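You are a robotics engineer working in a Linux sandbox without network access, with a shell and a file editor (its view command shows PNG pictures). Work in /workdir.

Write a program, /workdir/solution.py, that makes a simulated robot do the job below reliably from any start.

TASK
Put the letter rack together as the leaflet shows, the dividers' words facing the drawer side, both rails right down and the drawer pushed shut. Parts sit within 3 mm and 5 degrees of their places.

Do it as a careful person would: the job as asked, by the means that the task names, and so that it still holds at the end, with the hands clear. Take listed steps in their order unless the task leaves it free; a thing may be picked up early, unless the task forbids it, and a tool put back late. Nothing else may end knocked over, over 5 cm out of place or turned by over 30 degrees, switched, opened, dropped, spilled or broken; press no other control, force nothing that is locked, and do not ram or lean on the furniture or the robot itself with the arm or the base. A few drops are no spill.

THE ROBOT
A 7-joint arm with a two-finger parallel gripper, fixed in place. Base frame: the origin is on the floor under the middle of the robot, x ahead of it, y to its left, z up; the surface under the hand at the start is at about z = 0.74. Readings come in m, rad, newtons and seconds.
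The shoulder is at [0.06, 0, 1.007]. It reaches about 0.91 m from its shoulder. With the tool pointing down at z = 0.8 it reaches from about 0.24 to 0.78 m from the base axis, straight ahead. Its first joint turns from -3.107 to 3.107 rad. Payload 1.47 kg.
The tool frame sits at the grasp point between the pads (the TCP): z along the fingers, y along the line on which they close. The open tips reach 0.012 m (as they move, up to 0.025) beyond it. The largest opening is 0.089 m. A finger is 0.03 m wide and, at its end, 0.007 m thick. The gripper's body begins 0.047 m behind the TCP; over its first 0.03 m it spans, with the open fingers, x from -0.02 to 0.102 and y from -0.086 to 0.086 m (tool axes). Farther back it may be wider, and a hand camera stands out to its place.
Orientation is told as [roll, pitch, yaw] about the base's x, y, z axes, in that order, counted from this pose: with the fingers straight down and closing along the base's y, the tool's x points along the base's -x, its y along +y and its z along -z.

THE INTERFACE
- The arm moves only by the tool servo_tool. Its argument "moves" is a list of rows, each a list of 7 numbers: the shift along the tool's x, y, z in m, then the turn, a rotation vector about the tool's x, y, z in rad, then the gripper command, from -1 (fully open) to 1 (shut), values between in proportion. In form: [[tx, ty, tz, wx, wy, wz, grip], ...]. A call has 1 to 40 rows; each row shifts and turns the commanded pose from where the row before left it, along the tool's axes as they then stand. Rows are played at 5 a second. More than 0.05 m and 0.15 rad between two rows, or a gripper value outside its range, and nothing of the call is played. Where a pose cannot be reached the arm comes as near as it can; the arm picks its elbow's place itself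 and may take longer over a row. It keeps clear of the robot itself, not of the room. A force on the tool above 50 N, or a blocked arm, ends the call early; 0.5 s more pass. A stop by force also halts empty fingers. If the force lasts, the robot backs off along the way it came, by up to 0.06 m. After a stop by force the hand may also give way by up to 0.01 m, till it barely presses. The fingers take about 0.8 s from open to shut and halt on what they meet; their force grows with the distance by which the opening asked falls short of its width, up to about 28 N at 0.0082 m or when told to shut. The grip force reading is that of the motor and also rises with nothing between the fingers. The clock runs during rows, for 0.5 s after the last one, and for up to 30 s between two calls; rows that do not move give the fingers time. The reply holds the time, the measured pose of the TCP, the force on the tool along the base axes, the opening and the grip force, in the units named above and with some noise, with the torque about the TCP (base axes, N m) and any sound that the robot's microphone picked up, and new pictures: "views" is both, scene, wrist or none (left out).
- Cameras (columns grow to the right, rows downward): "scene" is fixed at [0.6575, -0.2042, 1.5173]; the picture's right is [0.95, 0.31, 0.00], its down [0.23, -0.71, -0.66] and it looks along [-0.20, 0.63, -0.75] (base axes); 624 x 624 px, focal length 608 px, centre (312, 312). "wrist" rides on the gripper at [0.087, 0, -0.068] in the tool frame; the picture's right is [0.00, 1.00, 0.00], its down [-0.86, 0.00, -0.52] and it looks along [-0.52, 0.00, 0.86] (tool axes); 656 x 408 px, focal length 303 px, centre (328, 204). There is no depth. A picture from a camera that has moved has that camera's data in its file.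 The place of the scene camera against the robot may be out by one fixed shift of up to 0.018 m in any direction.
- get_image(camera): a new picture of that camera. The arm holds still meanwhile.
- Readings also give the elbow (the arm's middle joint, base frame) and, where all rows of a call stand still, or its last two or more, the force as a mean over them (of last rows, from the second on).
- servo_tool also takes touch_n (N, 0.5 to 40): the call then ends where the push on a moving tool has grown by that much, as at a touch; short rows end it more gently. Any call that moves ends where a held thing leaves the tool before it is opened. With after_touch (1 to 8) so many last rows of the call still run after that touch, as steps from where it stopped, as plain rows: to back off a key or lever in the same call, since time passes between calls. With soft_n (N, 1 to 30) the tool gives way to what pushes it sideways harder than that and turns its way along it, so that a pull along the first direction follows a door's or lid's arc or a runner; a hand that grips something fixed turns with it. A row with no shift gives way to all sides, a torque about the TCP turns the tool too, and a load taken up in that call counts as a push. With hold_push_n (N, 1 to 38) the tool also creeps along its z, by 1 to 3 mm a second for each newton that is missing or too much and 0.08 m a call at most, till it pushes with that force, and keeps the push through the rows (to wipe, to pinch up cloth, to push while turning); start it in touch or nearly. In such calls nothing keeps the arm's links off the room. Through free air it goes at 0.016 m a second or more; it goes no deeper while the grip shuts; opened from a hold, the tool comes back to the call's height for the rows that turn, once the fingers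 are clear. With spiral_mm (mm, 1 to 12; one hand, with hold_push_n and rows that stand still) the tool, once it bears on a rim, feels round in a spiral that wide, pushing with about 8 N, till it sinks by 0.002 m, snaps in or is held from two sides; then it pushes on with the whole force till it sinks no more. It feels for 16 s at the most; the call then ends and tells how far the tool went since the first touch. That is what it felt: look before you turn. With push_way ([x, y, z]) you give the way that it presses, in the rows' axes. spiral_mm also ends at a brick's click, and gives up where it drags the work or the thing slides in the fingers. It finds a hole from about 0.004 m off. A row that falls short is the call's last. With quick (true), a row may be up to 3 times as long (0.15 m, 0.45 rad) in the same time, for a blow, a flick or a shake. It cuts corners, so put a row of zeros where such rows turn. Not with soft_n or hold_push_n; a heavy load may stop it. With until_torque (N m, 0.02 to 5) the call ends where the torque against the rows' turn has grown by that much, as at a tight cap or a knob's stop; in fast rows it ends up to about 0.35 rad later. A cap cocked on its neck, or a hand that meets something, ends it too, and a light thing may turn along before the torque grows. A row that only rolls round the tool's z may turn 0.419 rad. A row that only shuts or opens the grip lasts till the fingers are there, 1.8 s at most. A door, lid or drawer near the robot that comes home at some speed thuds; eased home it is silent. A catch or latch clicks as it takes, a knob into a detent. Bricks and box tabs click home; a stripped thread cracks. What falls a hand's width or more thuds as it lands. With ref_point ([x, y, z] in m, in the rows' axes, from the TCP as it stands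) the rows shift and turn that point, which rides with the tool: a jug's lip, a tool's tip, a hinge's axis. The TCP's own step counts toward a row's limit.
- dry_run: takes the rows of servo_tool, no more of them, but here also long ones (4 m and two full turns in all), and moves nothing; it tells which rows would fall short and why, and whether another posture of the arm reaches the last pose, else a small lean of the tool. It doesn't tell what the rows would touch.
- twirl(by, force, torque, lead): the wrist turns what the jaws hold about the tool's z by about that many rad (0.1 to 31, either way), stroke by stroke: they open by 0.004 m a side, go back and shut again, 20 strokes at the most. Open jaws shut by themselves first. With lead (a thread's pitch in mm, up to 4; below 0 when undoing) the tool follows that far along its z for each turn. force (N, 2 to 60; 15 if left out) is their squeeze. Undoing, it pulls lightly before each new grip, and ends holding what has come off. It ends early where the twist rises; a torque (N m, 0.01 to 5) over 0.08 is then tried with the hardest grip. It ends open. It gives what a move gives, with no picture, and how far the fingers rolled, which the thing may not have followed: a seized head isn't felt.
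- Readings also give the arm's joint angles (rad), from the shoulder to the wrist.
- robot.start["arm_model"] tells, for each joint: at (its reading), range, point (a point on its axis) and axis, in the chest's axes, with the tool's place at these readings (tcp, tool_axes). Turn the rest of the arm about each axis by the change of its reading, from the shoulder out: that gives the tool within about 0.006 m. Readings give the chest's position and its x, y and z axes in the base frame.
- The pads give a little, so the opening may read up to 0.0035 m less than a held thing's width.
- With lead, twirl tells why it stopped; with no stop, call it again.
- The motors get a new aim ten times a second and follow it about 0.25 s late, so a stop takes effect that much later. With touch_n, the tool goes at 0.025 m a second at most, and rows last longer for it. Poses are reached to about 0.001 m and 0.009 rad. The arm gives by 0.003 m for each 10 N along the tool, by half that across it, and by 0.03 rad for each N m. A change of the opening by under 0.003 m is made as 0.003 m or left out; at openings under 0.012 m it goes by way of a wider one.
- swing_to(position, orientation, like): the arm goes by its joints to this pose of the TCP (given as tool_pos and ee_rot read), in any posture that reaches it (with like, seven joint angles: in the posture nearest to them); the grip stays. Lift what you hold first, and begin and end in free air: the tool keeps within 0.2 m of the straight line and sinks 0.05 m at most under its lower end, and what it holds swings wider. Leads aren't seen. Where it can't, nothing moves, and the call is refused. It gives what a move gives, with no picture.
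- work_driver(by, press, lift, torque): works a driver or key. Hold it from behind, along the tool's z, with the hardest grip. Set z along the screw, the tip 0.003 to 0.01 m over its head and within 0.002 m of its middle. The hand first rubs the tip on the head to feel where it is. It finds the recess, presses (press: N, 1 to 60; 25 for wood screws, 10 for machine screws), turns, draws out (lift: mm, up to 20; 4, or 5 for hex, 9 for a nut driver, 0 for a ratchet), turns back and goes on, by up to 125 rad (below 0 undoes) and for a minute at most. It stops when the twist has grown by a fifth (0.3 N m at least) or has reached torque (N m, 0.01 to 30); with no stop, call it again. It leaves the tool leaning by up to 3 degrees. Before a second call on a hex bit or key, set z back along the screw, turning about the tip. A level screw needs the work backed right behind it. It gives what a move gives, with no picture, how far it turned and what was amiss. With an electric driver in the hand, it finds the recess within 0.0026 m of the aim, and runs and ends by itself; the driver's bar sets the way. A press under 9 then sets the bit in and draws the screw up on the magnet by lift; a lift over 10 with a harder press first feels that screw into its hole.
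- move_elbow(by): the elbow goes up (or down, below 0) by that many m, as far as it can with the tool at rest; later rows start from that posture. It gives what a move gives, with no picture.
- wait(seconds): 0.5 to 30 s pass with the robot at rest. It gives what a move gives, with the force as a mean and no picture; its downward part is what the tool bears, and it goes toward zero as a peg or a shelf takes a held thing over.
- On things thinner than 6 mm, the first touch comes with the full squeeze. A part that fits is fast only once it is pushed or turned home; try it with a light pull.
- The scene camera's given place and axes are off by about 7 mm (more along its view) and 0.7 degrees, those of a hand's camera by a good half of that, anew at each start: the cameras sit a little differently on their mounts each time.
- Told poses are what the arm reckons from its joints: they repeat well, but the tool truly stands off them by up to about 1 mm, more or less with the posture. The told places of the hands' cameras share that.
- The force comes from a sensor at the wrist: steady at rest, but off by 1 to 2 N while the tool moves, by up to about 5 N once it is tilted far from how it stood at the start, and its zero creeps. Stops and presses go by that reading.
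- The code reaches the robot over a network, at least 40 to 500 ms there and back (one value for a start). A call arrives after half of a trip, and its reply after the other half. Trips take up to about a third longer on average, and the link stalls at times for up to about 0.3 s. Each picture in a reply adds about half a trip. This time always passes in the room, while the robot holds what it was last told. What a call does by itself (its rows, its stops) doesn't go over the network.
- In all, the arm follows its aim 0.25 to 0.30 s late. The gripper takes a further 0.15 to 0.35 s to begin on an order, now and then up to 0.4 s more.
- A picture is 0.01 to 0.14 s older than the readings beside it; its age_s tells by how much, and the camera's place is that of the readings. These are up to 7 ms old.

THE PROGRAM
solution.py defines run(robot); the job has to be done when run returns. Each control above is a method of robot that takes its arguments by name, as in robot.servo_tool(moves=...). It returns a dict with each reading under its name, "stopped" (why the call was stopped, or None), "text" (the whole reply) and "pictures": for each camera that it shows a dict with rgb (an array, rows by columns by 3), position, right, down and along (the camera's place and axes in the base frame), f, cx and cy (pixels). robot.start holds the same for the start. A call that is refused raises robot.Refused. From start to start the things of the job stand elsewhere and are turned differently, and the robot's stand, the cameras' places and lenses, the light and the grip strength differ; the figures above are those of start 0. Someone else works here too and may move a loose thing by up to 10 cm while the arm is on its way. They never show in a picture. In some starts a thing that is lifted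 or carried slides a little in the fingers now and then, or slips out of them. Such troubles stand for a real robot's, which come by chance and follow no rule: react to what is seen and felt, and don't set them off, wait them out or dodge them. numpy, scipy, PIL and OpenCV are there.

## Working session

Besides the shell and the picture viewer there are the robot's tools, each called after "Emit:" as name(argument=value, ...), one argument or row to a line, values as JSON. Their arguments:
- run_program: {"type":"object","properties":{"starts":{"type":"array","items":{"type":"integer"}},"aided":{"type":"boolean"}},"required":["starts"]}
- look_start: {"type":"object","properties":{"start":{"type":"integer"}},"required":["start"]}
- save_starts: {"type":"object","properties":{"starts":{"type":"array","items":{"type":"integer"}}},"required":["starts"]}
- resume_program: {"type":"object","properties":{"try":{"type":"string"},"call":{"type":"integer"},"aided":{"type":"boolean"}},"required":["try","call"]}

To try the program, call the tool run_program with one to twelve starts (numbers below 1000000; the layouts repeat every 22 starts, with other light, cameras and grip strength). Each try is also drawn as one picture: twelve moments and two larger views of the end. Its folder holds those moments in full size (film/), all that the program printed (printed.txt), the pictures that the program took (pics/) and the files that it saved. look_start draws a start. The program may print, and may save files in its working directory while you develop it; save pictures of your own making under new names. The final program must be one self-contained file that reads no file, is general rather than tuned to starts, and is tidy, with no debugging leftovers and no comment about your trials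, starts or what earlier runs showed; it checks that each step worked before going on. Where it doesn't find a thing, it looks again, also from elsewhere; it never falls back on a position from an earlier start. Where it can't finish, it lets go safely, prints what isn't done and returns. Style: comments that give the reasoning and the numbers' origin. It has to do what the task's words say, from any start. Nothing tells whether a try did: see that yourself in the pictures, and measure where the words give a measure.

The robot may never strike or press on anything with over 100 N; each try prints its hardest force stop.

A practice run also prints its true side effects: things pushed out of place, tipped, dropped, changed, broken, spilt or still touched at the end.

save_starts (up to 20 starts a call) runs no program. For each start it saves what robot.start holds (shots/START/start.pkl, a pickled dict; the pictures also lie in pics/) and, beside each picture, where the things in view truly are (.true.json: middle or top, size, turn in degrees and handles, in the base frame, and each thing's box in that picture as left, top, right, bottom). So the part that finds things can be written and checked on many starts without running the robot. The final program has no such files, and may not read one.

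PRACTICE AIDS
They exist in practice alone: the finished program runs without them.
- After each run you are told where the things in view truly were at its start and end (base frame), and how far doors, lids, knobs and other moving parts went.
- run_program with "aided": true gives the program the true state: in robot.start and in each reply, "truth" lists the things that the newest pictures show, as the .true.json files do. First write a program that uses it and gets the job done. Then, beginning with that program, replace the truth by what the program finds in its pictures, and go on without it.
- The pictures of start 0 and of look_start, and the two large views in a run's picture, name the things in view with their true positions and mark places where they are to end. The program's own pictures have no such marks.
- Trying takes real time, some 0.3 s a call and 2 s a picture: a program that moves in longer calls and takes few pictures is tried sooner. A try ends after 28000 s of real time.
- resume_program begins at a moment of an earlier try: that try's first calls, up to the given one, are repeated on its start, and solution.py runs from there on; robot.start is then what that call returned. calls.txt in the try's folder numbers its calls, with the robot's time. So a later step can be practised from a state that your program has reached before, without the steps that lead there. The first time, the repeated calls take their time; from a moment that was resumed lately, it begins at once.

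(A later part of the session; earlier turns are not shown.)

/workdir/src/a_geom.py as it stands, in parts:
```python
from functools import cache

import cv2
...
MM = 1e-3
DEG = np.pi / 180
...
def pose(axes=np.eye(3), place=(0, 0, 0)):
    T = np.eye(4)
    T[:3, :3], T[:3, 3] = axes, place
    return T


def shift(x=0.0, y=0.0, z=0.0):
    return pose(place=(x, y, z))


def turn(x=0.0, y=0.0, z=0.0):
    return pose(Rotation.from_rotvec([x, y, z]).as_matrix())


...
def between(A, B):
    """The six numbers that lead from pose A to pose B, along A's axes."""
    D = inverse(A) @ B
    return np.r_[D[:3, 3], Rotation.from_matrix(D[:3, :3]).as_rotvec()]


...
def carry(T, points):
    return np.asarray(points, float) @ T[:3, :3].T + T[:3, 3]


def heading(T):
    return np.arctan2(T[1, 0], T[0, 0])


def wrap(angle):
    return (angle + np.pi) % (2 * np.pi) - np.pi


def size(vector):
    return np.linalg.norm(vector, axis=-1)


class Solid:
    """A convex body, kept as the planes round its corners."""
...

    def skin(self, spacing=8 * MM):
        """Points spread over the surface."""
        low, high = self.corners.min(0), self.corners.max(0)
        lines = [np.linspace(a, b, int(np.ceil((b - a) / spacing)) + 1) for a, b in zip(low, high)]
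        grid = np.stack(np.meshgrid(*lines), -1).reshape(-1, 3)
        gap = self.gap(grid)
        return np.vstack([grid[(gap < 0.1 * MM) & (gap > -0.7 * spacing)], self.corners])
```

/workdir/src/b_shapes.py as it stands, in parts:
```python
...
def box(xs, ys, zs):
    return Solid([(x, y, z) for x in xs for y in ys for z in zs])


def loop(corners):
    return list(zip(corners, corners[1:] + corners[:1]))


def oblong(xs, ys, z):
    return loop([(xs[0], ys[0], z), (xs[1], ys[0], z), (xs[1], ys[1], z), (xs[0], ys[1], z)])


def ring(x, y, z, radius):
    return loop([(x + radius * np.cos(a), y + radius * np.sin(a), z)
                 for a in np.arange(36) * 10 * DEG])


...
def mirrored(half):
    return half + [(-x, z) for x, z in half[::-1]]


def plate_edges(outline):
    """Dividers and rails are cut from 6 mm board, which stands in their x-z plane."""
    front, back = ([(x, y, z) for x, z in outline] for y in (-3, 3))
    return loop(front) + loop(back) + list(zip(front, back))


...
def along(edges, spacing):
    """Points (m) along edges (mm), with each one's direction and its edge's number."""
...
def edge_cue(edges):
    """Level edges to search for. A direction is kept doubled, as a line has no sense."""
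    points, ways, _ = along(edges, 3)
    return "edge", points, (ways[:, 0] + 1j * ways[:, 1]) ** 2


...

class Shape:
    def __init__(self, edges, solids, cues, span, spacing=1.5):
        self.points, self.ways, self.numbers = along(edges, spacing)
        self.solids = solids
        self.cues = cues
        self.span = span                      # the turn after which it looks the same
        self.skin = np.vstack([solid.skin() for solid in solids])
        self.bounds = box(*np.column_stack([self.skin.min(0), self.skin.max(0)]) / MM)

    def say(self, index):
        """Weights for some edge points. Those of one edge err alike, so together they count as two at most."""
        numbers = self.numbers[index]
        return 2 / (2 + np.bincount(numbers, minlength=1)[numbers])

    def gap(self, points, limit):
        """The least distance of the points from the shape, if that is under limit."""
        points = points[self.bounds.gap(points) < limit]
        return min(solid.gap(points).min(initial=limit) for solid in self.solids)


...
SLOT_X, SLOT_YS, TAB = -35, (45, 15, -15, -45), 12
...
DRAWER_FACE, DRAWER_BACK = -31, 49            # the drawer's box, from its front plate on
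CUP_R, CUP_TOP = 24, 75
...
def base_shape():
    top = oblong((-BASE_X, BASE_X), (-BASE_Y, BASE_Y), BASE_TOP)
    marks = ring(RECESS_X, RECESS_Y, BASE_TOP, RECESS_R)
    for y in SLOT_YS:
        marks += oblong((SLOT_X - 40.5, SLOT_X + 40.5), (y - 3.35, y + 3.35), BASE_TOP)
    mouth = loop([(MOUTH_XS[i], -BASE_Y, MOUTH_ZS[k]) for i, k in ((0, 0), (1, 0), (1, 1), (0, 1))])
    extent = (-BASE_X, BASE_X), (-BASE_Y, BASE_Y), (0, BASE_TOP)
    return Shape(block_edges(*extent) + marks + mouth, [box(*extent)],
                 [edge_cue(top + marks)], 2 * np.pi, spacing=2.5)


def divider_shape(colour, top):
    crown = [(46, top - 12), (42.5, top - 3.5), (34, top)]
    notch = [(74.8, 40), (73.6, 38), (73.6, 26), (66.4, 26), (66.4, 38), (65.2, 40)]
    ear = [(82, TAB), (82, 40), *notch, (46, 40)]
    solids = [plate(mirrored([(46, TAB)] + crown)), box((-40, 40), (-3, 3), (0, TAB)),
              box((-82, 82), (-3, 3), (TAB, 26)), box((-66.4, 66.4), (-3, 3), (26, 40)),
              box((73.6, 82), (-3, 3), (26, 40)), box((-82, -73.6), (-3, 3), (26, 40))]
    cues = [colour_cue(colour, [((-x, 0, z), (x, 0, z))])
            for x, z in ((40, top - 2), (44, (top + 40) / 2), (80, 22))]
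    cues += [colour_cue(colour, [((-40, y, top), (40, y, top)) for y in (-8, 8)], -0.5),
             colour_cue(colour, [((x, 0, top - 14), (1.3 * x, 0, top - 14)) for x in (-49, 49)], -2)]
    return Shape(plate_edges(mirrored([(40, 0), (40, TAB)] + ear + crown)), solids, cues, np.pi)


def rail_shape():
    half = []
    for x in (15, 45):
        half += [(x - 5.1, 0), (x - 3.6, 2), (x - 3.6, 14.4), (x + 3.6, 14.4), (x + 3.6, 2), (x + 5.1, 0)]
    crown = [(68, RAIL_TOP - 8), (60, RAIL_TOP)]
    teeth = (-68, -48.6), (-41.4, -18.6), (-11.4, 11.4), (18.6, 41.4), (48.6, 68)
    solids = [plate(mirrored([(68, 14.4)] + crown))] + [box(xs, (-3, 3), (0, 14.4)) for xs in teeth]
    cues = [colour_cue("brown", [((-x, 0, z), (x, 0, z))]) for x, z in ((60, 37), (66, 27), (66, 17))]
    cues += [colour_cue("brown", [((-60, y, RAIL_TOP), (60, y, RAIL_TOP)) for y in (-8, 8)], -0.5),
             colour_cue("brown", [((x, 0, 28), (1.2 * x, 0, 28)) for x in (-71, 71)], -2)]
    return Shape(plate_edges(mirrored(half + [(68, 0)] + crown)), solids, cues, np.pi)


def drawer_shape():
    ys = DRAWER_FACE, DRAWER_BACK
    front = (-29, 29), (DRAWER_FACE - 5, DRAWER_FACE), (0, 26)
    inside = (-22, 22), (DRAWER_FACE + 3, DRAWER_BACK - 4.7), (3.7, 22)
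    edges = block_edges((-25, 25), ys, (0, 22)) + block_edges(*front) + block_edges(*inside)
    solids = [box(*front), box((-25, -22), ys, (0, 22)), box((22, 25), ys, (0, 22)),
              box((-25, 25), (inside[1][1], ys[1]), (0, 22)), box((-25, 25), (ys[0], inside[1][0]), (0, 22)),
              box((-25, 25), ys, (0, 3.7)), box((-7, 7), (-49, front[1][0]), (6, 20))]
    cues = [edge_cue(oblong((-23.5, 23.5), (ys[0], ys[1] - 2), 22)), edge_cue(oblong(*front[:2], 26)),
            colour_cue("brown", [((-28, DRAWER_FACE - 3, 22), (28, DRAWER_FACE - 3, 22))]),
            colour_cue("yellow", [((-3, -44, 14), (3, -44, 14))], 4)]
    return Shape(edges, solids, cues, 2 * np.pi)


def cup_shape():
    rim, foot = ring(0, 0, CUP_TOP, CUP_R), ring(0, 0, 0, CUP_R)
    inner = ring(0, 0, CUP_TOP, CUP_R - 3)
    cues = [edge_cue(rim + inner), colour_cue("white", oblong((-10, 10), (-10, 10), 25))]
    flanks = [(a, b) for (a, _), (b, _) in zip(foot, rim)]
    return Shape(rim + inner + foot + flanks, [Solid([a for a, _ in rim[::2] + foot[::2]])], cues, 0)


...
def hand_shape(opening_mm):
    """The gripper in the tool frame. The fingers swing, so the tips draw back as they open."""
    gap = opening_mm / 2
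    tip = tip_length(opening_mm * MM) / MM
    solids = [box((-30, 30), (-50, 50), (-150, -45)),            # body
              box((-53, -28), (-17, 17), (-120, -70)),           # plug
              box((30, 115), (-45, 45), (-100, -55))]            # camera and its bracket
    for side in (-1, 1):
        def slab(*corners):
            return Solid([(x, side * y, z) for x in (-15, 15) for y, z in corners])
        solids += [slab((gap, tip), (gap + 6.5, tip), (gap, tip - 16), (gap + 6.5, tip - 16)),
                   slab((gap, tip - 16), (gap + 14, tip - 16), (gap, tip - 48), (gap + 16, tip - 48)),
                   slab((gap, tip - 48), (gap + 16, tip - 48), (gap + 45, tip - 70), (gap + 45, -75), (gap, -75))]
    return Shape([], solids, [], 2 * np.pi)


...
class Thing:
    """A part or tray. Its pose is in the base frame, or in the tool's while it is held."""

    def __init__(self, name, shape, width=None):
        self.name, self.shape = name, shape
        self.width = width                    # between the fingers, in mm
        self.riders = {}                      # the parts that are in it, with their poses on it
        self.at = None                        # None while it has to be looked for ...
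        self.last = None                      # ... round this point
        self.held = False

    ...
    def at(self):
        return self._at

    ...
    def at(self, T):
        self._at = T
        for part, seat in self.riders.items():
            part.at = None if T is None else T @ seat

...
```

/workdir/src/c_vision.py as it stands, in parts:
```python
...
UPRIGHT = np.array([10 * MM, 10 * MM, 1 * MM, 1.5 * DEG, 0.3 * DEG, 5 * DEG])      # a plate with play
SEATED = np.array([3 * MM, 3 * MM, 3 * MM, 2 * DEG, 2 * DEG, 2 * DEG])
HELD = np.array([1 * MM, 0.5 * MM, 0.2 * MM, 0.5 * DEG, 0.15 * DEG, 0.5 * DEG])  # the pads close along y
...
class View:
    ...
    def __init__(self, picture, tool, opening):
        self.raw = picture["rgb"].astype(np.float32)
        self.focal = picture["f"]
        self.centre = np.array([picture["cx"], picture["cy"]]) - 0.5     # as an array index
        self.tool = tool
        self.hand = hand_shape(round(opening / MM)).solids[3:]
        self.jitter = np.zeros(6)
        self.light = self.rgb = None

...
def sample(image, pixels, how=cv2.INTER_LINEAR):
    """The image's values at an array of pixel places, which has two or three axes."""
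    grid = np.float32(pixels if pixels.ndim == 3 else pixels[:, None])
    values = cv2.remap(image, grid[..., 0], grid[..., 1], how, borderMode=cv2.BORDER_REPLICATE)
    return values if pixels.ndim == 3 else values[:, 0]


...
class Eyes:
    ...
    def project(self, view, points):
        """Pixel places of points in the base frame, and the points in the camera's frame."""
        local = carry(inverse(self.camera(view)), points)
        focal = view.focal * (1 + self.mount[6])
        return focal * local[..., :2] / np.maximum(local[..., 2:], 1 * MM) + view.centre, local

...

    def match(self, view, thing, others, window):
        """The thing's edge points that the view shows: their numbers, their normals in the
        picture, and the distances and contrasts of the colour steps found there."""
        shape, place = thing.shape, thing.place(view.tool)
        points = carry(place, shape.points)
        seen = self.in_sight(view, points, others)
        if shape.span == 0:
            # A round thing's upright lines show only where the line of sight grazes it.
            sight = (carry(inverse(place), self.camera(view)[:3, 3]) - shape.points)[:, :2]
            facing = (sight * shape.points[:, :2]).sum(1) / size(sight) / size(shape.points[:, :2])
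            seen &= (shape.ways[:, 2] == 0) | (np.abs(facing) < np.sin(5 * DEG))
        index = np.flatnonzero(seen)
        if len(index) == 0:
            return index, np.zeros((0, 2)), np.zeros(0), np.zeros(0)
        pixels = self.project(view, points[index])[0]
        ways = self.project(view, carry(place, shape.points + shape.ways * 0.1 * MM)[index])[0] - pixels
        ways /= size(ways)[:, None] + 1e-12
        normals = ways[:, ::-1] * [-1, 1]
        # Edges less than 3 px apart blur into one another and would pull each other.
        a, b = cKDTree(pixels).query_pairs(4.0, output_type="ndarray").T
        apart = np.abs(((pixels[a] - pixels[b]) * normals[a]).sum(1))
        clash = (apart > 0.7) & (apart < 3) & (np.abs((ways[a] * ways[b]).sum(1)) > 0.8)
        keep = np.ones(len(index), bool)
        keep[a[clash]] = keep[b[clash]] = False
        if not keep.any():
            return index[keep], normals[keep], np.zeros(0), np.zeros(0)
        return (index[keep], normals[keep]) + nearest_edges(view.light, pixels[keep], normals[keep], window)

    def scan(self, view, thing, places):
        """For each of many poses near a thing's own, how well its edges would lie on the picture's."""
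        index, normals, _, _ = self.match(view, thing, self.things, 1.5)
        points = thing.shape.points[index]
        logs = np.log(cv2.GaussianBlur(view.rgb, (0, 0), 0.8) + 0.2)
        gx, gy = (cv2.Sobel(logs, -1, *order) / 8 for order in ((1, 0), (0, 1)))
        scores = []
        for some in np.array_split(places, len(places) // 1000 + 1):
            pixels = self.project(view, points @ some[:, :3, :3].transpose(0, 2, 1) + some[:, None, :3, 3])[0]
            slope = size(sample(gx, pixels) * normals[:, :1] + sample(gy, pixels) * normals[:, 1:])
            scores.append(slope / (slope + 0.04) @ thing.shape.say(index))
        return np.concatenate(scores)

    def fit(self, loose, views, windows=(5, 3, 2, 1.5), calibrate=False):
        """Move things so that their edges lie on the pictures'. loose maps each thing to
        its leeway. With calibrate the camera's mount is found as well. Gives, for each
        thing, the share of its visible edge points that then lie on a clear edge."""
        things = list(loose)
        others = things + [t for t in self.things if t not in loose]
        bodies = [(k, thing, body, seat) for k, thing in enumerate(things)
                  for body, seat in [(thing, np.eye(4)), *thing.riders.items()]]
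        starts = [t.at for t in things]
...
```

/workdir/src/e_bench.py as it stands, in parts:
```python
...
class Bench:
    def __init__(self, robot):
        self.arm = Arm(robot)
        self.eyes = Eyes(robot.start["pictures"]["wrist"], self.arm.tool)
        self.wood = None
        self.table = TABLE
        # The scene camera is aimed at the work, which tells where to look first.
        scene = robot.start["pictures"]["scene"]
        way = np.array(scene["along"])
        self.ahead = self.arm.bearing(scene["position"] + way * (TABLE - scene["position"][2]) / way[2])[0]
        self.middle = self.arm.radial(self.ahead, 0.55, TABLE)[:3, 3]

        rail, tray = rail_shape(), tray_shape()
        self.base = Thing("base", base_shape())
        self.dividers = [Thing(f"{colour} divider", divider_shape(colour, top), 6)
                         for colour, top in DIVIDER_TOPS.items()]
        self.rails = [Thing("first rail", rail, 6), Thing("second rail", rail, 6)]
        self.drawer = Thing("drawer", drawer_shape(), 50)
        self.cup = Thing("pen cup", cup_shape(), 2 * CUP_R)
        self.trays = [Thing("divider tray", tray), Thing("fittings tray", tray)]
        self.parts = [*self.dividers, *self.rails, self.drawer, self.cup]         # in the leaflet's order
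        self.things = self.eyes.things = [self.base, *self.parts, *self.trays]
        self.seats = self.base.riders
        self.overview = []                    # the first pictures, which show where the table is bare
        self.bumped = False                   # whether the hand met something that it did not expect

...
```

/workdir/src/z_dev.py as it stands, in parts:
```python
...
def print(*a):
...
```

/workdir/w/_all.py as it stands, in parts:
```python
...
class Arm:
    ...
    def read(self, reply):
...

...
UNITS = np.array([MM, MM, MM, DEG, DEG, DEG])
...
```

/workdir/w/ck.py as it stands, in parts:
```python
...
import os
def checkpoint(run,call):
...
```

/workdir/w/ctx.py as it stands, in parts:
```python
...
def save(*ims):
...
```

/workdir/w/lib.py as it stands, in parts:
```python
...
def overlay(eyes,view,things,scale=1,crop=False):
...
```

```bash
cd /workdir && cp -r src src_ctx4 && python - <<'EOF'
import re
def sub(f,a,b,n=1):
    s=open(f).read(); assert s.count(a)>=1,(f,a); open(f,'w').write(s.replace(a,b) if n==0 else s.replace(a,b,n))
f='src/a_geom.py'
sub(f,"from functools import cache\n","from collections import namedtuple\nfrom functools import cache\nfrom itertools import groupby\n")
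sub(f,'''def wrap(angle):''','''def tilt(T):
    return np.arctan2(size(T[:2, 2]), T[2, 2])


def levelled(T, z):
    """The upright pose at height z that has the same place and heading."""
    return shift(*T[:2, 3], z) @ turn(z=heading(T))


def flat(points):
    """Places on the table are complex numbers, x + iy, so that a product turns them."""
    return points[..., 0] + 1j * points[..., 1]


def wrap(angle):''')
sub(f,'''    def skin(self, spacing=8 * MM):
        """Points spread over the surface."""
        low, high = self.corners.min(0), self.corners.max(0)
''','''    def skin(self):
        """Points spread over the surface; on bulky bodies they lie farther apart."""
        low, high = self.corners.min(0), self.corners.max(0)
        spacing = max(8 * MM, (high - low).min() / 5)
''')
f='src/b_shapes.py'
sub(f,'''class Shape:
    def __init__(self, edges, solids, cues, span, spacing=1.5):
        self.points, self.ways, self.numbers = along(edges, spacing)
        self.solids = solids
        self.cues = cues
        self.span = span                      # the turn after which it looks the same
''','''def upright_lines(corners):
    return loop([(x, 0, z) for x, z in corners])


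class Shape:
    def __init__(self, edges, solids, cues=(), span=2 * np.pi, paint=None, spacing=1.5):
        self.points, self.ways, self.numbers = along(edges, spacing)
        self.solids = solids
        self.cues = cues                      # what to search for while it stands upright
        self.span = span                      # the turn after which it looks the same
        # Dots that have a colour from whichever side they are seen.
        self.paint = {colour: along(lines, 9)[0] for colour, lines in (paint or {}).items()}
''')
sub(f,'''                 [edge_cue(top + marks)], 2 * np.pi, spacing=2.5)''','''                 [edge_cue(top + marks)], spacing=2.5)''')
sub(f,'''    return Shape(plate_edges(mirrored([(40, 0), (40, TAB)] + ear + crown)), solids, cues, np.pi)''',
'''    inside = [(37, 3), (37, 15), (80, 15), (80, 23), (62, 23), (62, 37), (43, 37), (43, top - 10), (34, top - 3)]
    return Shape(plate_edges(mirrored([(40, 0), (40, TAB)] + ear + crown)), solids, cues, np.pi,
                 {colour: upright_lines(mirrored(inside))})''')
sub(f,'''    return Shape(plate_edges(mirrored(half + [(68, 0)] + crown)), solids, cues, np.pi)''',
'''    inside = [(9, 3), (22, 3), (38, 3), (51, 3), (66, 3), (66, 17), (66, 31), (59, 37)]
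    return Shape(plate_edges(mirrored(half + [(68, 0)] + crown)), solids, cues, np.pi,
                 {"brown": upright_lines(mirrored(inside))})''')
sub(f,'''    return Shape(edges, solids, cues, 2 * np.pi)
''','''    frame = [(x, DRAWER_FACE - 3, z) for x, z in ((-28, 1), (-28, 25), (28, 25), (28, 1))]
    paint = {"brown": list(zip(frame, frame[1:])), "yellow": [((-1, -43, 13), (1, -43, 13))],
             "pale": oblong((-23.5, 23.5), (0, ys[1] - 2), 11)[1:]}
    return Shape(edges, solids, cues, paint=paint)
''')
sub(f,'''    return Shape(rim + inner + foot + flanks, [Solid([a for a, _ in rim[::2] + foot[::2]])], cues, 0)''',
'''    paint = {"white": sum((ring(0, 0, z, CUP_R - 3)[::3] for z in (3, CUP_TOP / 2, CUP_TOP - 3)), [])}
    return Shape(rim + inner + foot + flanks, [Solid([a for a, _ in rim[::2] + foot[::2]])], cues, 0, paint)''')
sub(f,'''    solids = [box((-30, 30), (-50, 50), (-150, -45)),            # body
''','''    # The wrist's housing stands 76 + 45 mm off the tool's axis, to any side.
    wrist = [(x, y, z) for (x, y, _), _ in ring(0, 0, 0, 121)[::3] for z in (-290, -200)]
    solids = [Solid(wrist), box((-45, 45), (-50, 50), (-200, -130)),
              box((-30, 30), (-50, 50), (-130, -45)),            # body
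''')
sub(f,'''    return Shape([], solids, [], 2 * np.pi)''','''    return Shape([], solids)''')
sub(f,'''    def __init__(self, name, shape, width=None):
        self.name, self.shape = name, shape
        self.width = width                    # between the fingers, in mm
''','''    def __init__(self, name, shape):
        self.name, self.shape = name, shape
''')
f='src/c_vision.py'
sub(f,".solids[3:]",".solids[-6:]")
s=open(f).read()
a=s.index("    def scan(self"); b=s.index("    def fit(self")
s=s[:a]+s[b:]
a=s.index("    def match(self")
s=s[:a]+'''    def evidence(self, view, colour):
        """For each pixel: 1 if it has the colour and no known part accounts for that, 0 if
        it tells nothing, as a finger or a known thing may be in the way, else -1."""
        image = 2 * view.colour(colour) - 1
        bodies = [(view.tool, view.hand, True)]
        bodies += [(t.place(view.tool), t.shape.solids, next(iter(t.shape.paint), None) == colour)
                   for t in self.things if t.at is not None]
        covered = np.zeros((2, *image.shape), np.uint8)
        for place, solids, blind in bodies:
            for solid in solids:
                pixels, local = self.project(view, carry(place, solid.corners))
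                if local[:, 2].min() > 10 * MM:
                    cv2.fillConvexPoly(covered[int(blind)], cv2.convexHull(np.int32(pixels.round())), 1)
        hidden, blind = (cv2.dilate(layer, np.ones((3, 3))) for layer in covered)
        return np.pad((np.maximum(image, hidden - 1.0) * (1 - blind))[8:-8, 8:-8], 8).astype(np.float32)

    def vote(self, views, images, points):
        """The mean of the views' images at an array of points with three axes."""
        return np.mean([sample(image, self.project(view, points)[0]) for view, image in zip(views, images)], 0)

    def hunt(self, shape, views, grid, count):
        """The likeliest poses of a part that lies anyhow among the grid's points. Many
        random poses are tried, and the best climb on until their dots show their colour."""
        random = np.random.default_rng(0)
        middle = next(iter(shape.paint.values())).mean(0)
        sharp = {colour: [self.evidence(view, colour) for view in views] for colour in shape.paint}

        def dots(axes, places, colour):
            return (shape.paint[colour] - middle) @ axes.transpose(0, 2, 1) + places[:, None]

        def score(axes, places, blur):
            total = 0
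            for colour, images in sharp.items():
                points = dots(axes, places, colour)
                sunk = (grid[..., 2].min() - points[..., 2].min(1)).clip(0)
                images = [cv2.GaussianBlur(image, (0, 0), blur) for image in images]
                total = total + self.vote(views, images, points).mean(1) - sunk / (20 * MM)
            return total / len(sharp)

        odds = (self.vote(views, next(iter(sharp.values())), grid).ravel() - 0.2).clip(0) ** 3
        if odds.sum() == 0:
            return []
        places = random.choice(grid.reshape(-1, 3), 30000, p=odds / odds.sum(dtype=float))
        axes = Rotation.random(len(places), random).as_matrix()
        scores = score(axes, places, 3)
        for spread, climbers in zip(np.geomspace(1, 0.05, 24), np.geomspace(400, 60, 24).astype(int)):
            best = np.argsort(-scores)[:climbers].repeat(16)
            steps = random.normal(size=(len(best), 6)) * spread * (np.arange(len(best)) % 16 > 0)[:, None]
            axes = Rotation.from_rotvec(12 * DEG * steps[:, 3:]).as_matrix() @ axes[best]
            places = places[best] + 8 * MM * steps[:, :3]
            scores = score(axes, places, 1 + 2 * spread)
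            best = scores.reshape(-1, 16).argmax(1) + 16 * np.arange(climbers)
            axes, places, scores = axes[best], places[best], scores[best]
        points = np.hstack([dots(axes, places, colour) for colour in sharp])
        kept = []
        for k in np.argsort(-scores):
            if all(cKDTree(points[other]).query(points[k])[0].max() > 10 * MM for other in kept):
                kept.append(k)
        # Colour hardly tells a rail's top from its foot, nor a cup's: the edges have to.
        return [(pose(axes[k], places[k]) @ turn(y=flip) @ shift(*-middle), scores[k])
                for k in kept[:count] for flip in (0, np.pi)]

'''+s[a:]
s=s.replace('''SEATED = np''','''ANYHOW = np.array([10 * MM] * 3 + [10 * DEG] * 3)
SEATED = np''')
open(f,'w').write(s)
sub('src/e_bench.py','divider_shape(colour, top), 6)','divider_shape(colour, top))')
sub('src/e_bench.py','Thing("first rail", rail, 6), Thing("second rail", rail, 6)','Thing("first rail", rail), Thing("second rail", rail)')
sub('src/e_bench.py','drawer_shape(), 50)','drawer_shape())')
sub('src/e_bench.py','cup_shape(), 2 * CUP_R)','cup_shape())')
EOF
cd w && cat > th.py <<'EOF'
from ck import *
def grid_round(J,c,reach):
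    line=np.arange(-reach,reach,.006)
    return np.stack(np.meshgrid(line+c[0],line+c[1],J.table+np.arange(0.001,.15,.006),indexing='ij'),-1).reshape(len(line)**2,-1,3)
ims=[]
for run,call,name,vs in (('018_start22',48,'blue divider',(51,53)),('018_start25',221,'second rail',(224,226)),('018_start24',None,'pen cup',None)):
    if call is None: break
    L,J,view,state=checkpoint(run,call); t=[t for t in J.things if t.name==name][0]
    views=[view(c) for c in vs]
    t0=time.time(); found=J.eyes.hunt(t.shape,views,grid_round(J,t.last,.2),3); print(time.time()-t0)
    res=[]
    for T,sc in found:
        t.at=T; sh=J.eyes.fit({t:ANYHOW},views,(6,4,3,2,1.5))[0]; print(round(sc,2),round(sh,2),(t.at[:3,3]*1e3).round(),round(tilt(t.at)/DEG),between(T,t.at)/UNITS); res.append((sh,t.at))
    t.at=None
    ims+=[np.uint8(np.dstack([J.eyes.evidence(views[0],next(iter(t.shape.paint)))*127+127]*3))]
    t.at=max(res,key=lambda r:r[0])[1]
    ims+=[overlay(J.eyes,views[0],[t])]
save(*ims)
EOF
python th.py
```

```text
0.6791908740997314
1.0 0.88 [624. 422. 741.] 70 [-0.505  0.195  0.635  0.33   0.149 -0.667]
1.0 0.18 [515. 402. 793.] 118 [-0.734 10.117 -7.135  7.857 -0.587  4.262]
0.79 0.11 [557. 399. 747.] 23 [-3.931  0.88  -3.495 -0.196  1.537 -0.544]
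0.79 0.12 [604. 383. 852.] 158 [-4.501  1.564  3.233  1.084  0.02  -0.652]
0.77 0.15 [558. 397. 758.] 23 [-1.548  1.018  3.921  0.231  2.224  2.359]
0.77 0.14 [600. 386. 861.] 155 [-3.028 -1.064 -0.268 -2.585  0.797 -0.503]
0.41052961349487305
1.0 0.12 [540. -47. 865.] 70 [-0.916 -0.003 -2.425 -2.911  0.849  0.089]
1.0 0.06 [516. -11. 884.] 111 [-2.622  0.78   0.765 -0.701 -2.331  0.01 ]
1.0 0.07 [504. -11. 872.] 112 [ 1.709  0.622  1.207  2.022 -0.937 -0.657]
1.0 0.1 [520. -43. 864.] 64 [ 7.171 -1.71   7.431  2.484 -0.033  0.566]
1.0 0.07 [505. -18. 871.] 128 [-0.255  0.816 -0.235  0.818  1.349  0.757]
1.0 0.06 [518. -53. 843.] 51 [ 0.328  0.337 -0.838  1.684  0.658 -0.878]
```

View /workdir/w/o.png

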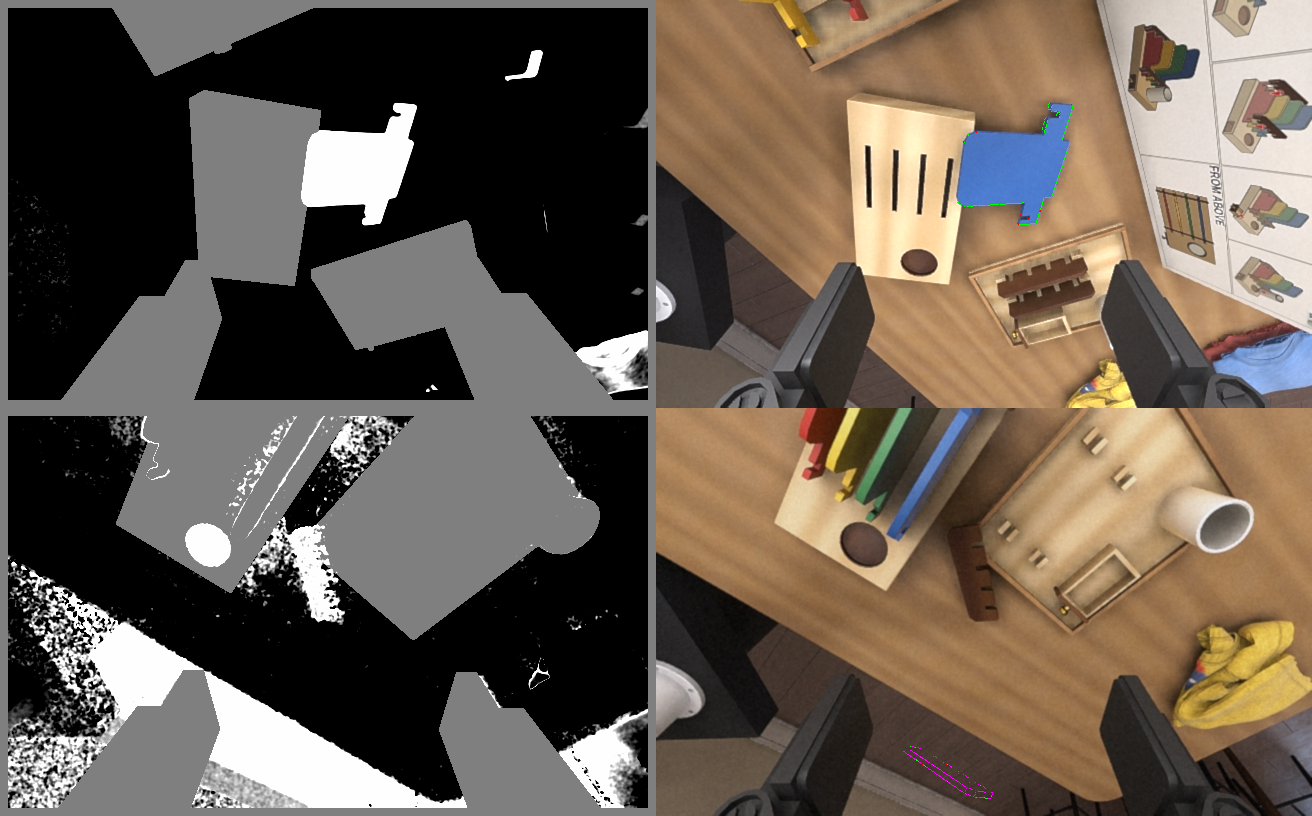

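```bash
cd /workdir && wc -l src/*.py && cat src/a_geom.py src/b_shapes.py
```

```text
  109 src/a_geom.py
  239 src/b_shapes.py
  324 src/c_vision.py
  126 src/d_arm.py
  257 src/e_bench.py
  139 src/f_job.py
  215 src/g_parts.py
  297 src/h_steps.py
   67 src/z_dev.py
 1773 total
from collections import namedtuple
from functools import cache
from itertools import groupby

import cv2
import numpy as np
from scipy import fft, ndimage
from scipy.spatial import ConvexHull, cKDTree
from scipy.spatial.transform import Rotation

MM = 1e-3
DEG = np.pi / 180
UP = np.array([0, 0, 1.0])


# ----------------------------------------------------------------------------
# Poses are 4 x 4 matrices, so that they chain from left to right with "@".
# ----------------------------------------------------------------------------

def pose(axes=np.eye(3), place=(0, 0, 0)):
    T = np.eye(4)
    T[:3, :3], T[:3, 3] = axes, place
    return T


def shift(x=0.0, y=0.0, z=0.0):
    return pose(place=(x, y, z))


def turn(x=0.0, y=0.0, z=0.0):
    return pose(Rotation.from_rotvec([x, y, z]).as_matrix())


def step(six):
    """The pose of a shift (three numbers) and a rotation vector (three more)."""
    return shift(*six[:3]) @ turn(*six[3:6])


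def between(A, B):
    """The six numbers that lead from pose A to pose B, along A's axes."""
    D = inverse(A) @ B
    return np.r_[D[:3, 3], Rotation.from_matrix(D[:3, :3]).as_rotvec()]


def blend(A, B, share):
    return A @ step(share * between(A, B))


def inverse(T):
    return pose(T[:3, :3].T, -T[:3, :3].T @ T[:3, 3])


def carry(T, points):
    return np.asarray(points, float) @ T[:3, :3].T + T[:3, 3]


def heading(T):
    return np.arctan2(T[1, 0], T[0, 0])


def tilt(T):
    return np.arctan2(size(T[:2, 2]), T[2, 2])


def levelled(T, z):
    """The upright pose at height z that has the same place and heading."""
    return shift(*T[:2, 3], z) @ turn(z=heading(T))


def flat(points):
    """Places on the table are complex numbers, x + iy, so that a product turns them."""
    return points[..., 0] + 1j * points[..., 1]


def wrap(angle):
    return (angle + np.pi) % (2 * np.pi) - np.pi


def size(vector):
    return np.linalg.norm(vector, axis=-1)


class Solid:
    """A convex body, kept as the planes round its corners."""

    def __init__(self, corners):
        self.corners = np.array(corners, float) * MM
        planes = np.unique(ConvexHull(self.corners).equations.round(7), axis=0)
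        self.normals, self.offsets = planes[:, :3], -planes[:, 3]

    def gap(self, points):
        """How far each point is outside, at least (below 0: inside)."""
        return (points @ self.normals.T - self.offsets).max(-1)

    def hides(self, points, eye, grow):
        """Whether the lines of sight from the points to the eye run through the body."""
        room = self.offsets + grow - points @ self.normals.T
        rate = (eye - points) @ self.normals.T
        at = room / np.where(np.abs(rate) < 1e-12, 1e-12, rate)
        return np.where(rate <= -1e-12, at, 0).max(1) < np.where(rate > -1e-12, at, 1).min(1).clip(max=1)

    def skin(self):
        """Points spread over the surface; on bulky bodies they lie farther apart."""
        low, high = self.corners.min(0), self.corners.max(0)
        spacing = max(8 * MM, (high - low).min() / 5)
        lines = [np.linspace(a, b, int(np.ceil((b - a) / spacing)) + 1) for a, b in zip(low, high)]
        grid = np.stack(np.meshgrid(*lines), -1).reshape(-1, 3)
        gap = self.gap(grid)
        return np.vstack([grid[(gap < 0.1 * MM) & (gap > -0.7 * spacing)], self.corners])


# ----------------------------------------------------------------------------
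# The parts' shapes. Lengths here are in mm, measured by fitting these outlines
# to close pictures. Each origin is under the part's middle, with z up.
# ----------------------------------------------------------------------------

def box(xs, ys, zs):
    return Solid([(x, y, z) for x in xs for y in ys for z in zs])


def loop(corners):
    return list(zip(corners, corners[1:] + corners[:1]))


def oblong(xs, ys, z):
    return loop([(xs[0], ys[0], z), (xs[1], ys[0], z), (xs[1], ys[1], z), (xs[0], ys[1], z)])


def ring(x, y, z, radius):
    return loop([(x + radius * np.cos(a), y + radius * np.sin(a), z)
                 for a in np.arange(36) * 10 * DEG])


def block_edges(xs, ys, zs):
    posts = [((x, y, zs[0]), (x, y, zs[1])) for x in xs for y in ys]
    return oblong(xs, ys, zs[0]) + oblong(xs, ys, zs[1]) + posts


def mirrored(half):
    return half + [(-x, z) for x, z in half[::-1]]


def plate_edges(outline):
    """Dividers and rails are cut from 6 mm board, which stands in their x-z plane."""
    front, back = ([(x, y, z) for x, z in outline] for y in (-3, 3))
    return loop(front) + loop(back) + list(zip(front, back))


def plate(outline):
    return Solid([(x, y, z) for x, z in outline for y in (-3, 3)])


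def along(edges, spacing):
    """Points (m) along edges (mm), with each one's direction and its edge's number."""
    points, ways, numbers = [], [], []
    for number, (a, b) in enumerate(np.array(edges, float)):
        count = max(1, round(size(b - a) / spacing) - 1)
        points += [a + (b - a) * (k + 1) / (count + 1) for k in range(count)]
        ways += [(b - a) / size(b - a)] * count
        numbers += [number] * count
    return np.array(points) * MM, np.array(ways), np.array(numbers)


def edge_cue(edges):
    """Level edges to search for. A direction is kept doubled, as a line has no sense."""
    points, ways, _ = along(edges, 3)
    return "edge", points, (ways[:, 0] + 1j * ways[:, 1]) ** 2


def colour_cue(colour, lines, weight=1.0):
    """Level lines that should (weight above 0) or should not show a colour."""
    points = along(lines, 3)[0]
    return colour, points, np.full(len(points), weight)


def upright_lines(corners):
    return loop([(x, 0, z) for x, z in corners])


class Shape:
    def __init__(self, edges, solids, cues=(), span=2 * np.pi, paint=None, spacing=1.5):
        self.points, self.ways, self.numbers = along(edges, spacing)
        self.solids = solids
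        self.cues = cues                      # what to search for while it stands upright
        self.span = span                      # the turn after which it looks the same
        # Dots that have a colour from whichever side they are seen.
        self.paint = {colour: along(lines, 9)[0] for colour, lines in (paint or {}).items()}
        self.skin = np.vstack([solid.skin() for solid in solids])
        self.bounds = box(*np.column_stack([self.skin.min(0), self.skin.max(0)]) / MM)

    def say(self, index):
        """Weights for some edge points. Those of one edge err alike, so together they count as two at most."""
        numbers = self.numbers[index]
        return 2 / (2 + np.bincount(numbers, minlength=1)[numbers])

    def gap(self, points, limit):
        """The least distance of the points from the shape, if that is under limit."""
        points = points[self.bounds.gap(points) < limit]
        return min(solid.gap(points).min(initial=limit) for solid in self.solids)


BASE_X, BASE_Y, BASE_TOP = 120, 65, 42        # the drawer side is at -y
SLOT_X, SLOT_YS, TAB = -35, (45, 15, -15, -45), 12
RECESS_X, RECESS_Y, RECESS_R, RECESS_DEPTH = 85.6, 20, 25.6, 7
MOUTH_XS, MOUTH_ZS = (59.9, 111.5), (7.5, 30.5)
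RAIL_XS, RAIL_TOP = (-105, 35), 40            # where the dividers' notches line up
DRAWER_FACE, DRAWER_BACK = -31, 49            # the drawer's box, from its front plate on
CUP_R, CUP_TOP = 24, 75
TRAY_X, TRAY_Y, TRAY_TOP, TRAY_FLOOR = 100, 120, 13.5, 6
TRAY_BLOCK = 18                               # the top of the block that holds the dividers

# The leaflet's steps 2 to 5 go from the tallest divider, at the back, to the lowest.
DIVIDER_TOPS = {"blue": 134, "green": 114, "yellow": 94, "red": 74}


def base_shape():
    top = oblong((-BASE_X, BASE_X), (-BASE_Y, BASE_Y), BASE_TOP)
    marks = ring(RECESS_X, RECESS_Y, BASE_TOP, RECESS_R)
    for y in SLOT_YS:
        marks += oblong((SLOT_X - 40.5, SLOT_X + 40.5), (y - 3.35, y + 3.35), BASE_TOP)
    mouth = loop([(MOUTH_XS[i], -BASE_Y, MOUTH_ZS[k]) for i, k in ((0, 0), (1, 0), (1, 1), (0, 1))])
    extent = (-BASE_X, BASE_X), (-BASE_Y, BASE_Y), (0, BASE_TOP)
    return Shape(block_edges(*extent) + marks + mouth, [box(*extent)],
                 [edge_cue(top + marks)], spacing=2.5)


def divider_shape(colour, top):
    crown = [(46, top - 12), (42.5, top - 3.5), (34, top)]
    notch = [(74.8, 40), (73.6, 38), (73.6, 26), (66.4, 26), (66.4, 38), (65.2, 40)]
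    ear = [(82, TAB), (82, 40), *notch, (46, 40)]
    solids = [plate(mirrored([(46, TAB)] + crown)), box((-40, 40), (-3, 3), (0, TAB)),
              box((-82, 82), (-3, 3), (TAB, 26)), box((-66.4, 66.4), (-3, 3), (26, 40)),
              box((73.6, 82), (-3, 3), (26, 40)), box((-82, -73.6), (-3, 3), (26, 40))]
    cues = [colour_cue(colour, [((-x, 0, z), (x, 0, z))])
            for x, z in ((40, top - 2), (44, (top + 40) / 2), (80, 22))]
    cues += [colour_cue(colour, [((-40, y, top), (40, y, top)) for y in (-8, 8)], -0.5),
             colour_cue(colour, [((x, 0, top - 14), (1.3 * x, 0, top - 14)) for x in (-49, 49)], -2)]
    inside = [(37, 3), (37, 15), (80, 15), (80, 23), (62, 23), (62, 37), (43, 37), (43, top - 10), (34, top - 3)]
    return Shape(plate_edges(mirrored([(40, 0), (40, TAB)] + ear + crown)), solids, cues, np.pi,
                 {colour: upright_lines(mirrored(inside))})


def rail_shape():
    half = []
    for x in (15, 45):
        half += [(x - 5.1, 0), (x - 3.6, 2), (x - 3.6, 14.4), (x + 3.6, 14.4), (x + 3.6, 2), (x + 5.1, 0)]
    crown = [(68, RAIL_TOP - 8), (60, RAIL_TOP)]
    teeth = (-68, -48.6), (-41.4, -18.6), (-11.4, 11.4), (18.6, 41.4), (48.6, 68)
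    solids = [plate(mirrored([(68, 14.4)] + crown))] + [box(xs, (-3, 3), (0, 14.4)) for xs in teeth]
    cues = [colour_cue("brown", [((-x, 0, z), (x, 0, z))]) for x, z in ((60, 37), (66, 27), (66, 17))]
    cues += [colour_cue("brown", [((-60, y, RAIL_TOP), (60, y, RAIL_TOP)) for y in (-8, 8)], -0.5),
             colour_cue("brown", [((x, 0, 28), (1.2 * x, 0, 28)) for x in (-71, 71)], -2)]
    inside = [(9, 3), (22, 3), (38, 3), (51, 3), (66, 3), (66, 17), (66, 31), (59, 37)]
    return Shape(plate_edges(mirrored(half + [(68, 0)] + crown)), solids, cues, np.pi,
                 {"brown": upright_lines(mirrored(inside))})


def drawer_shape():
    ys = DRAWER_FACE, DRAWER_BACK
    front = (-29, 29), (DRAWER_FACE - 5, DRAWER_FACE), (0, 26)
    inside = (-22, 22), (DRAWER_FACE + 3, DRAWER_BACK - 4.7), (3.7, 22)
    edges = block_edges((-25, 25), ys, (0, 22)) + block_edges(*front) + block_edges(*inside)
    solids = [box(*front), box((-25, -22), ys, (0, 22)), box((22, 25), ys, (0, 22)),
              box((-25, 25), (inside[1][1], ys[1]), (0, 22)), box((-25, 25), (ys[0], inside[1][0]), (0, 22)),
              box((-25, 25), ys, (0, 3.7)), box((-7, 7), (-49, front[1][0]), (6, 20))]
    cues = [edge_cue(oblong((-23.5, 23.5), (ys[0], ys[1] - 2), 22)), edge_cue(oblong(*front[:2], 26)),
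            colour_cue("brown", [((-28, DRAWER_FACE - 3, 22), (28, DRAWER_FACE - 3, 22))]),
            colour_cue("yellow", [((-3, -44, 14), (3, -44, 14))], 4)]
    frame = [(x, DRAWER_FACE - 3, z) for x, z in ((-28, 1), (-28, 25), (28, 25), (28, 1))]
    paint = {"brown": list(zip(frame, frame[1:])), "yellow": [((-1, -43, 13), (1, -43, 13))],
             "pale": oblong((-23.5, 23.5), (0, ys[1] - 2), 11)[1:]}
    return Shape(edges, solids, cues, paint=paint)


def cup_shape():
    rim, foot = ring(0, 0, CUP_TOP, CUP_R), ring(0, 0, 0, CUP_R)
    inner = ring(0, 0, CUP_TOP, CUP_R - 3)
    cues = [edge_cue(rim + inner), colour_cue("white", oblong((-10, 10), (-10, 10), 25))]
    flanks = [(a, b) for (a, _), (b, _) in zip(foot, rim)]
    paint = {"white": sum((ring(0, 0, z, CUP_R - 3)[::3] for z in (3, CUP_TOP / 2, CUP_TOP - 3)), [])}
    return Shape(rim + inner + foot + flanks, [Solid([a for a, _ in rim[::2] + foot[::2]])], cues, 0, paint)


def tray_shape():
    xs, ys = np.array([-TRAY_X, TRAY_X]), np.array([-TRAY_Y, TRAY_Y])
    wall = np.array([5.5, -5.5])
    edges = block_edges(xs, ys, (0, TRAY_TOP)) + block_edges(xs + wall, ys + wall, (TRAY_FLOOR, TRAY_TOP))
    solids = [box(xs, ys, (0, TRAY_FLOOR))]
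    solids += [box(pair, ys, (0, TRAY_TOP)) for pair in zip(xs, xs + wall)]
    solids += [box(xs, pair, (0, TRAY_TOP)) for pair in zip(ys, ys + wall)]
    cues = [edge_cue(oblong(xs + 0.7 * wall, ys + 0.7 * wall, 10)),
            colour_cue("pale", oblong(xs + 3 * wall, ys + 3 * wall, TRAY_FLOOR), 0.3),
            colour_cue("pale", oblong(xs - wall, ys - wall, TRAY_FLOOR), -0.3)]
    return Shape(edges, solids, cues, np.pi, spacing=5)


@cache
def hand_shape(opening_mm):
    """The gripper in the tool frame. The fingers swing, so the tips draw back as they open."""
    gap = opening_mm / 2
    tip = tip_length(opening_mm * MM) / MM
    # The wrist's housing stands 76 + 45 mm off the tool's axis, to any side.
    wrist = [(x, y, z) for (x, y, _), _ in ring(0, 0, 0, 121)[::3] for z in (-290, -200)]
    solids = [Solid(wrist), box((-45, 45), (-50, 50), (-200, -130)),
              box((-30, 30), (-50, 50), (-130, -45)),            # body
              box((-53, -28), (-17, 17), (-120, -70)),           # plug
              box((30, 115), (-45, 45), (-100, -55))]            # camera and its bracket
    for side in (-1, 1):
        def slab(*corners):
            return Solid([(x, side * y, z) for x in (-15, 15) for y, z in corners])
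        solids += [slab((gap, tip), (gap + 6.5, tip), (gap, tip - 16), (gap + 6.5, tip - 16)),
                   slab((gap, tip - 16), (gap + 14, tip - 16), (gap, tip - 48), (gap + 16, tip - 48)),
                   slab((gap, tip - 48), (gap + 16, tip - 48), (gap + 45, tip - 70), (gap + 45, -75), (gap, -75))]
    return Shape([], solids)


def tip_length(opening):
    """How far the tips reach beyond the TCP: 12 to 25 mm, on links 55 mm long."""
    return np.sqrt(0.055 ** 2 - (opening / 2 - 0.009) ** 2) - 0.030


class Thing:
    """A part or tray. Its pose is in the base frame, or in the tool's while it is held."""

    def __init__(self, name, shape):
        self.name, self.shape = name, shape
        self.riders = {}                      # the parts that are in it, with their poses on it
        self.at = None                        # None while it has to be looked for ...
        self.last = None                      # ... round this point
        self.held = False

    @property
    def at(self):
        return self._at

    @at.setter
    def at(self, T):
        self._at = T
        for part, seat in self.riders.items():
            part.at = None if T is None else T @ seat

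    def place(self, tool):
        return tool @ self.at if self.held else self.at

    def like(self, other):
        """Of the poses in which it looks the same, the one turned most like other."""
        span = self.shape.span or 1e-6
        return self.at @ turn(z=span * round(wrap(heading(other) - heading(self.at)) / span))
```

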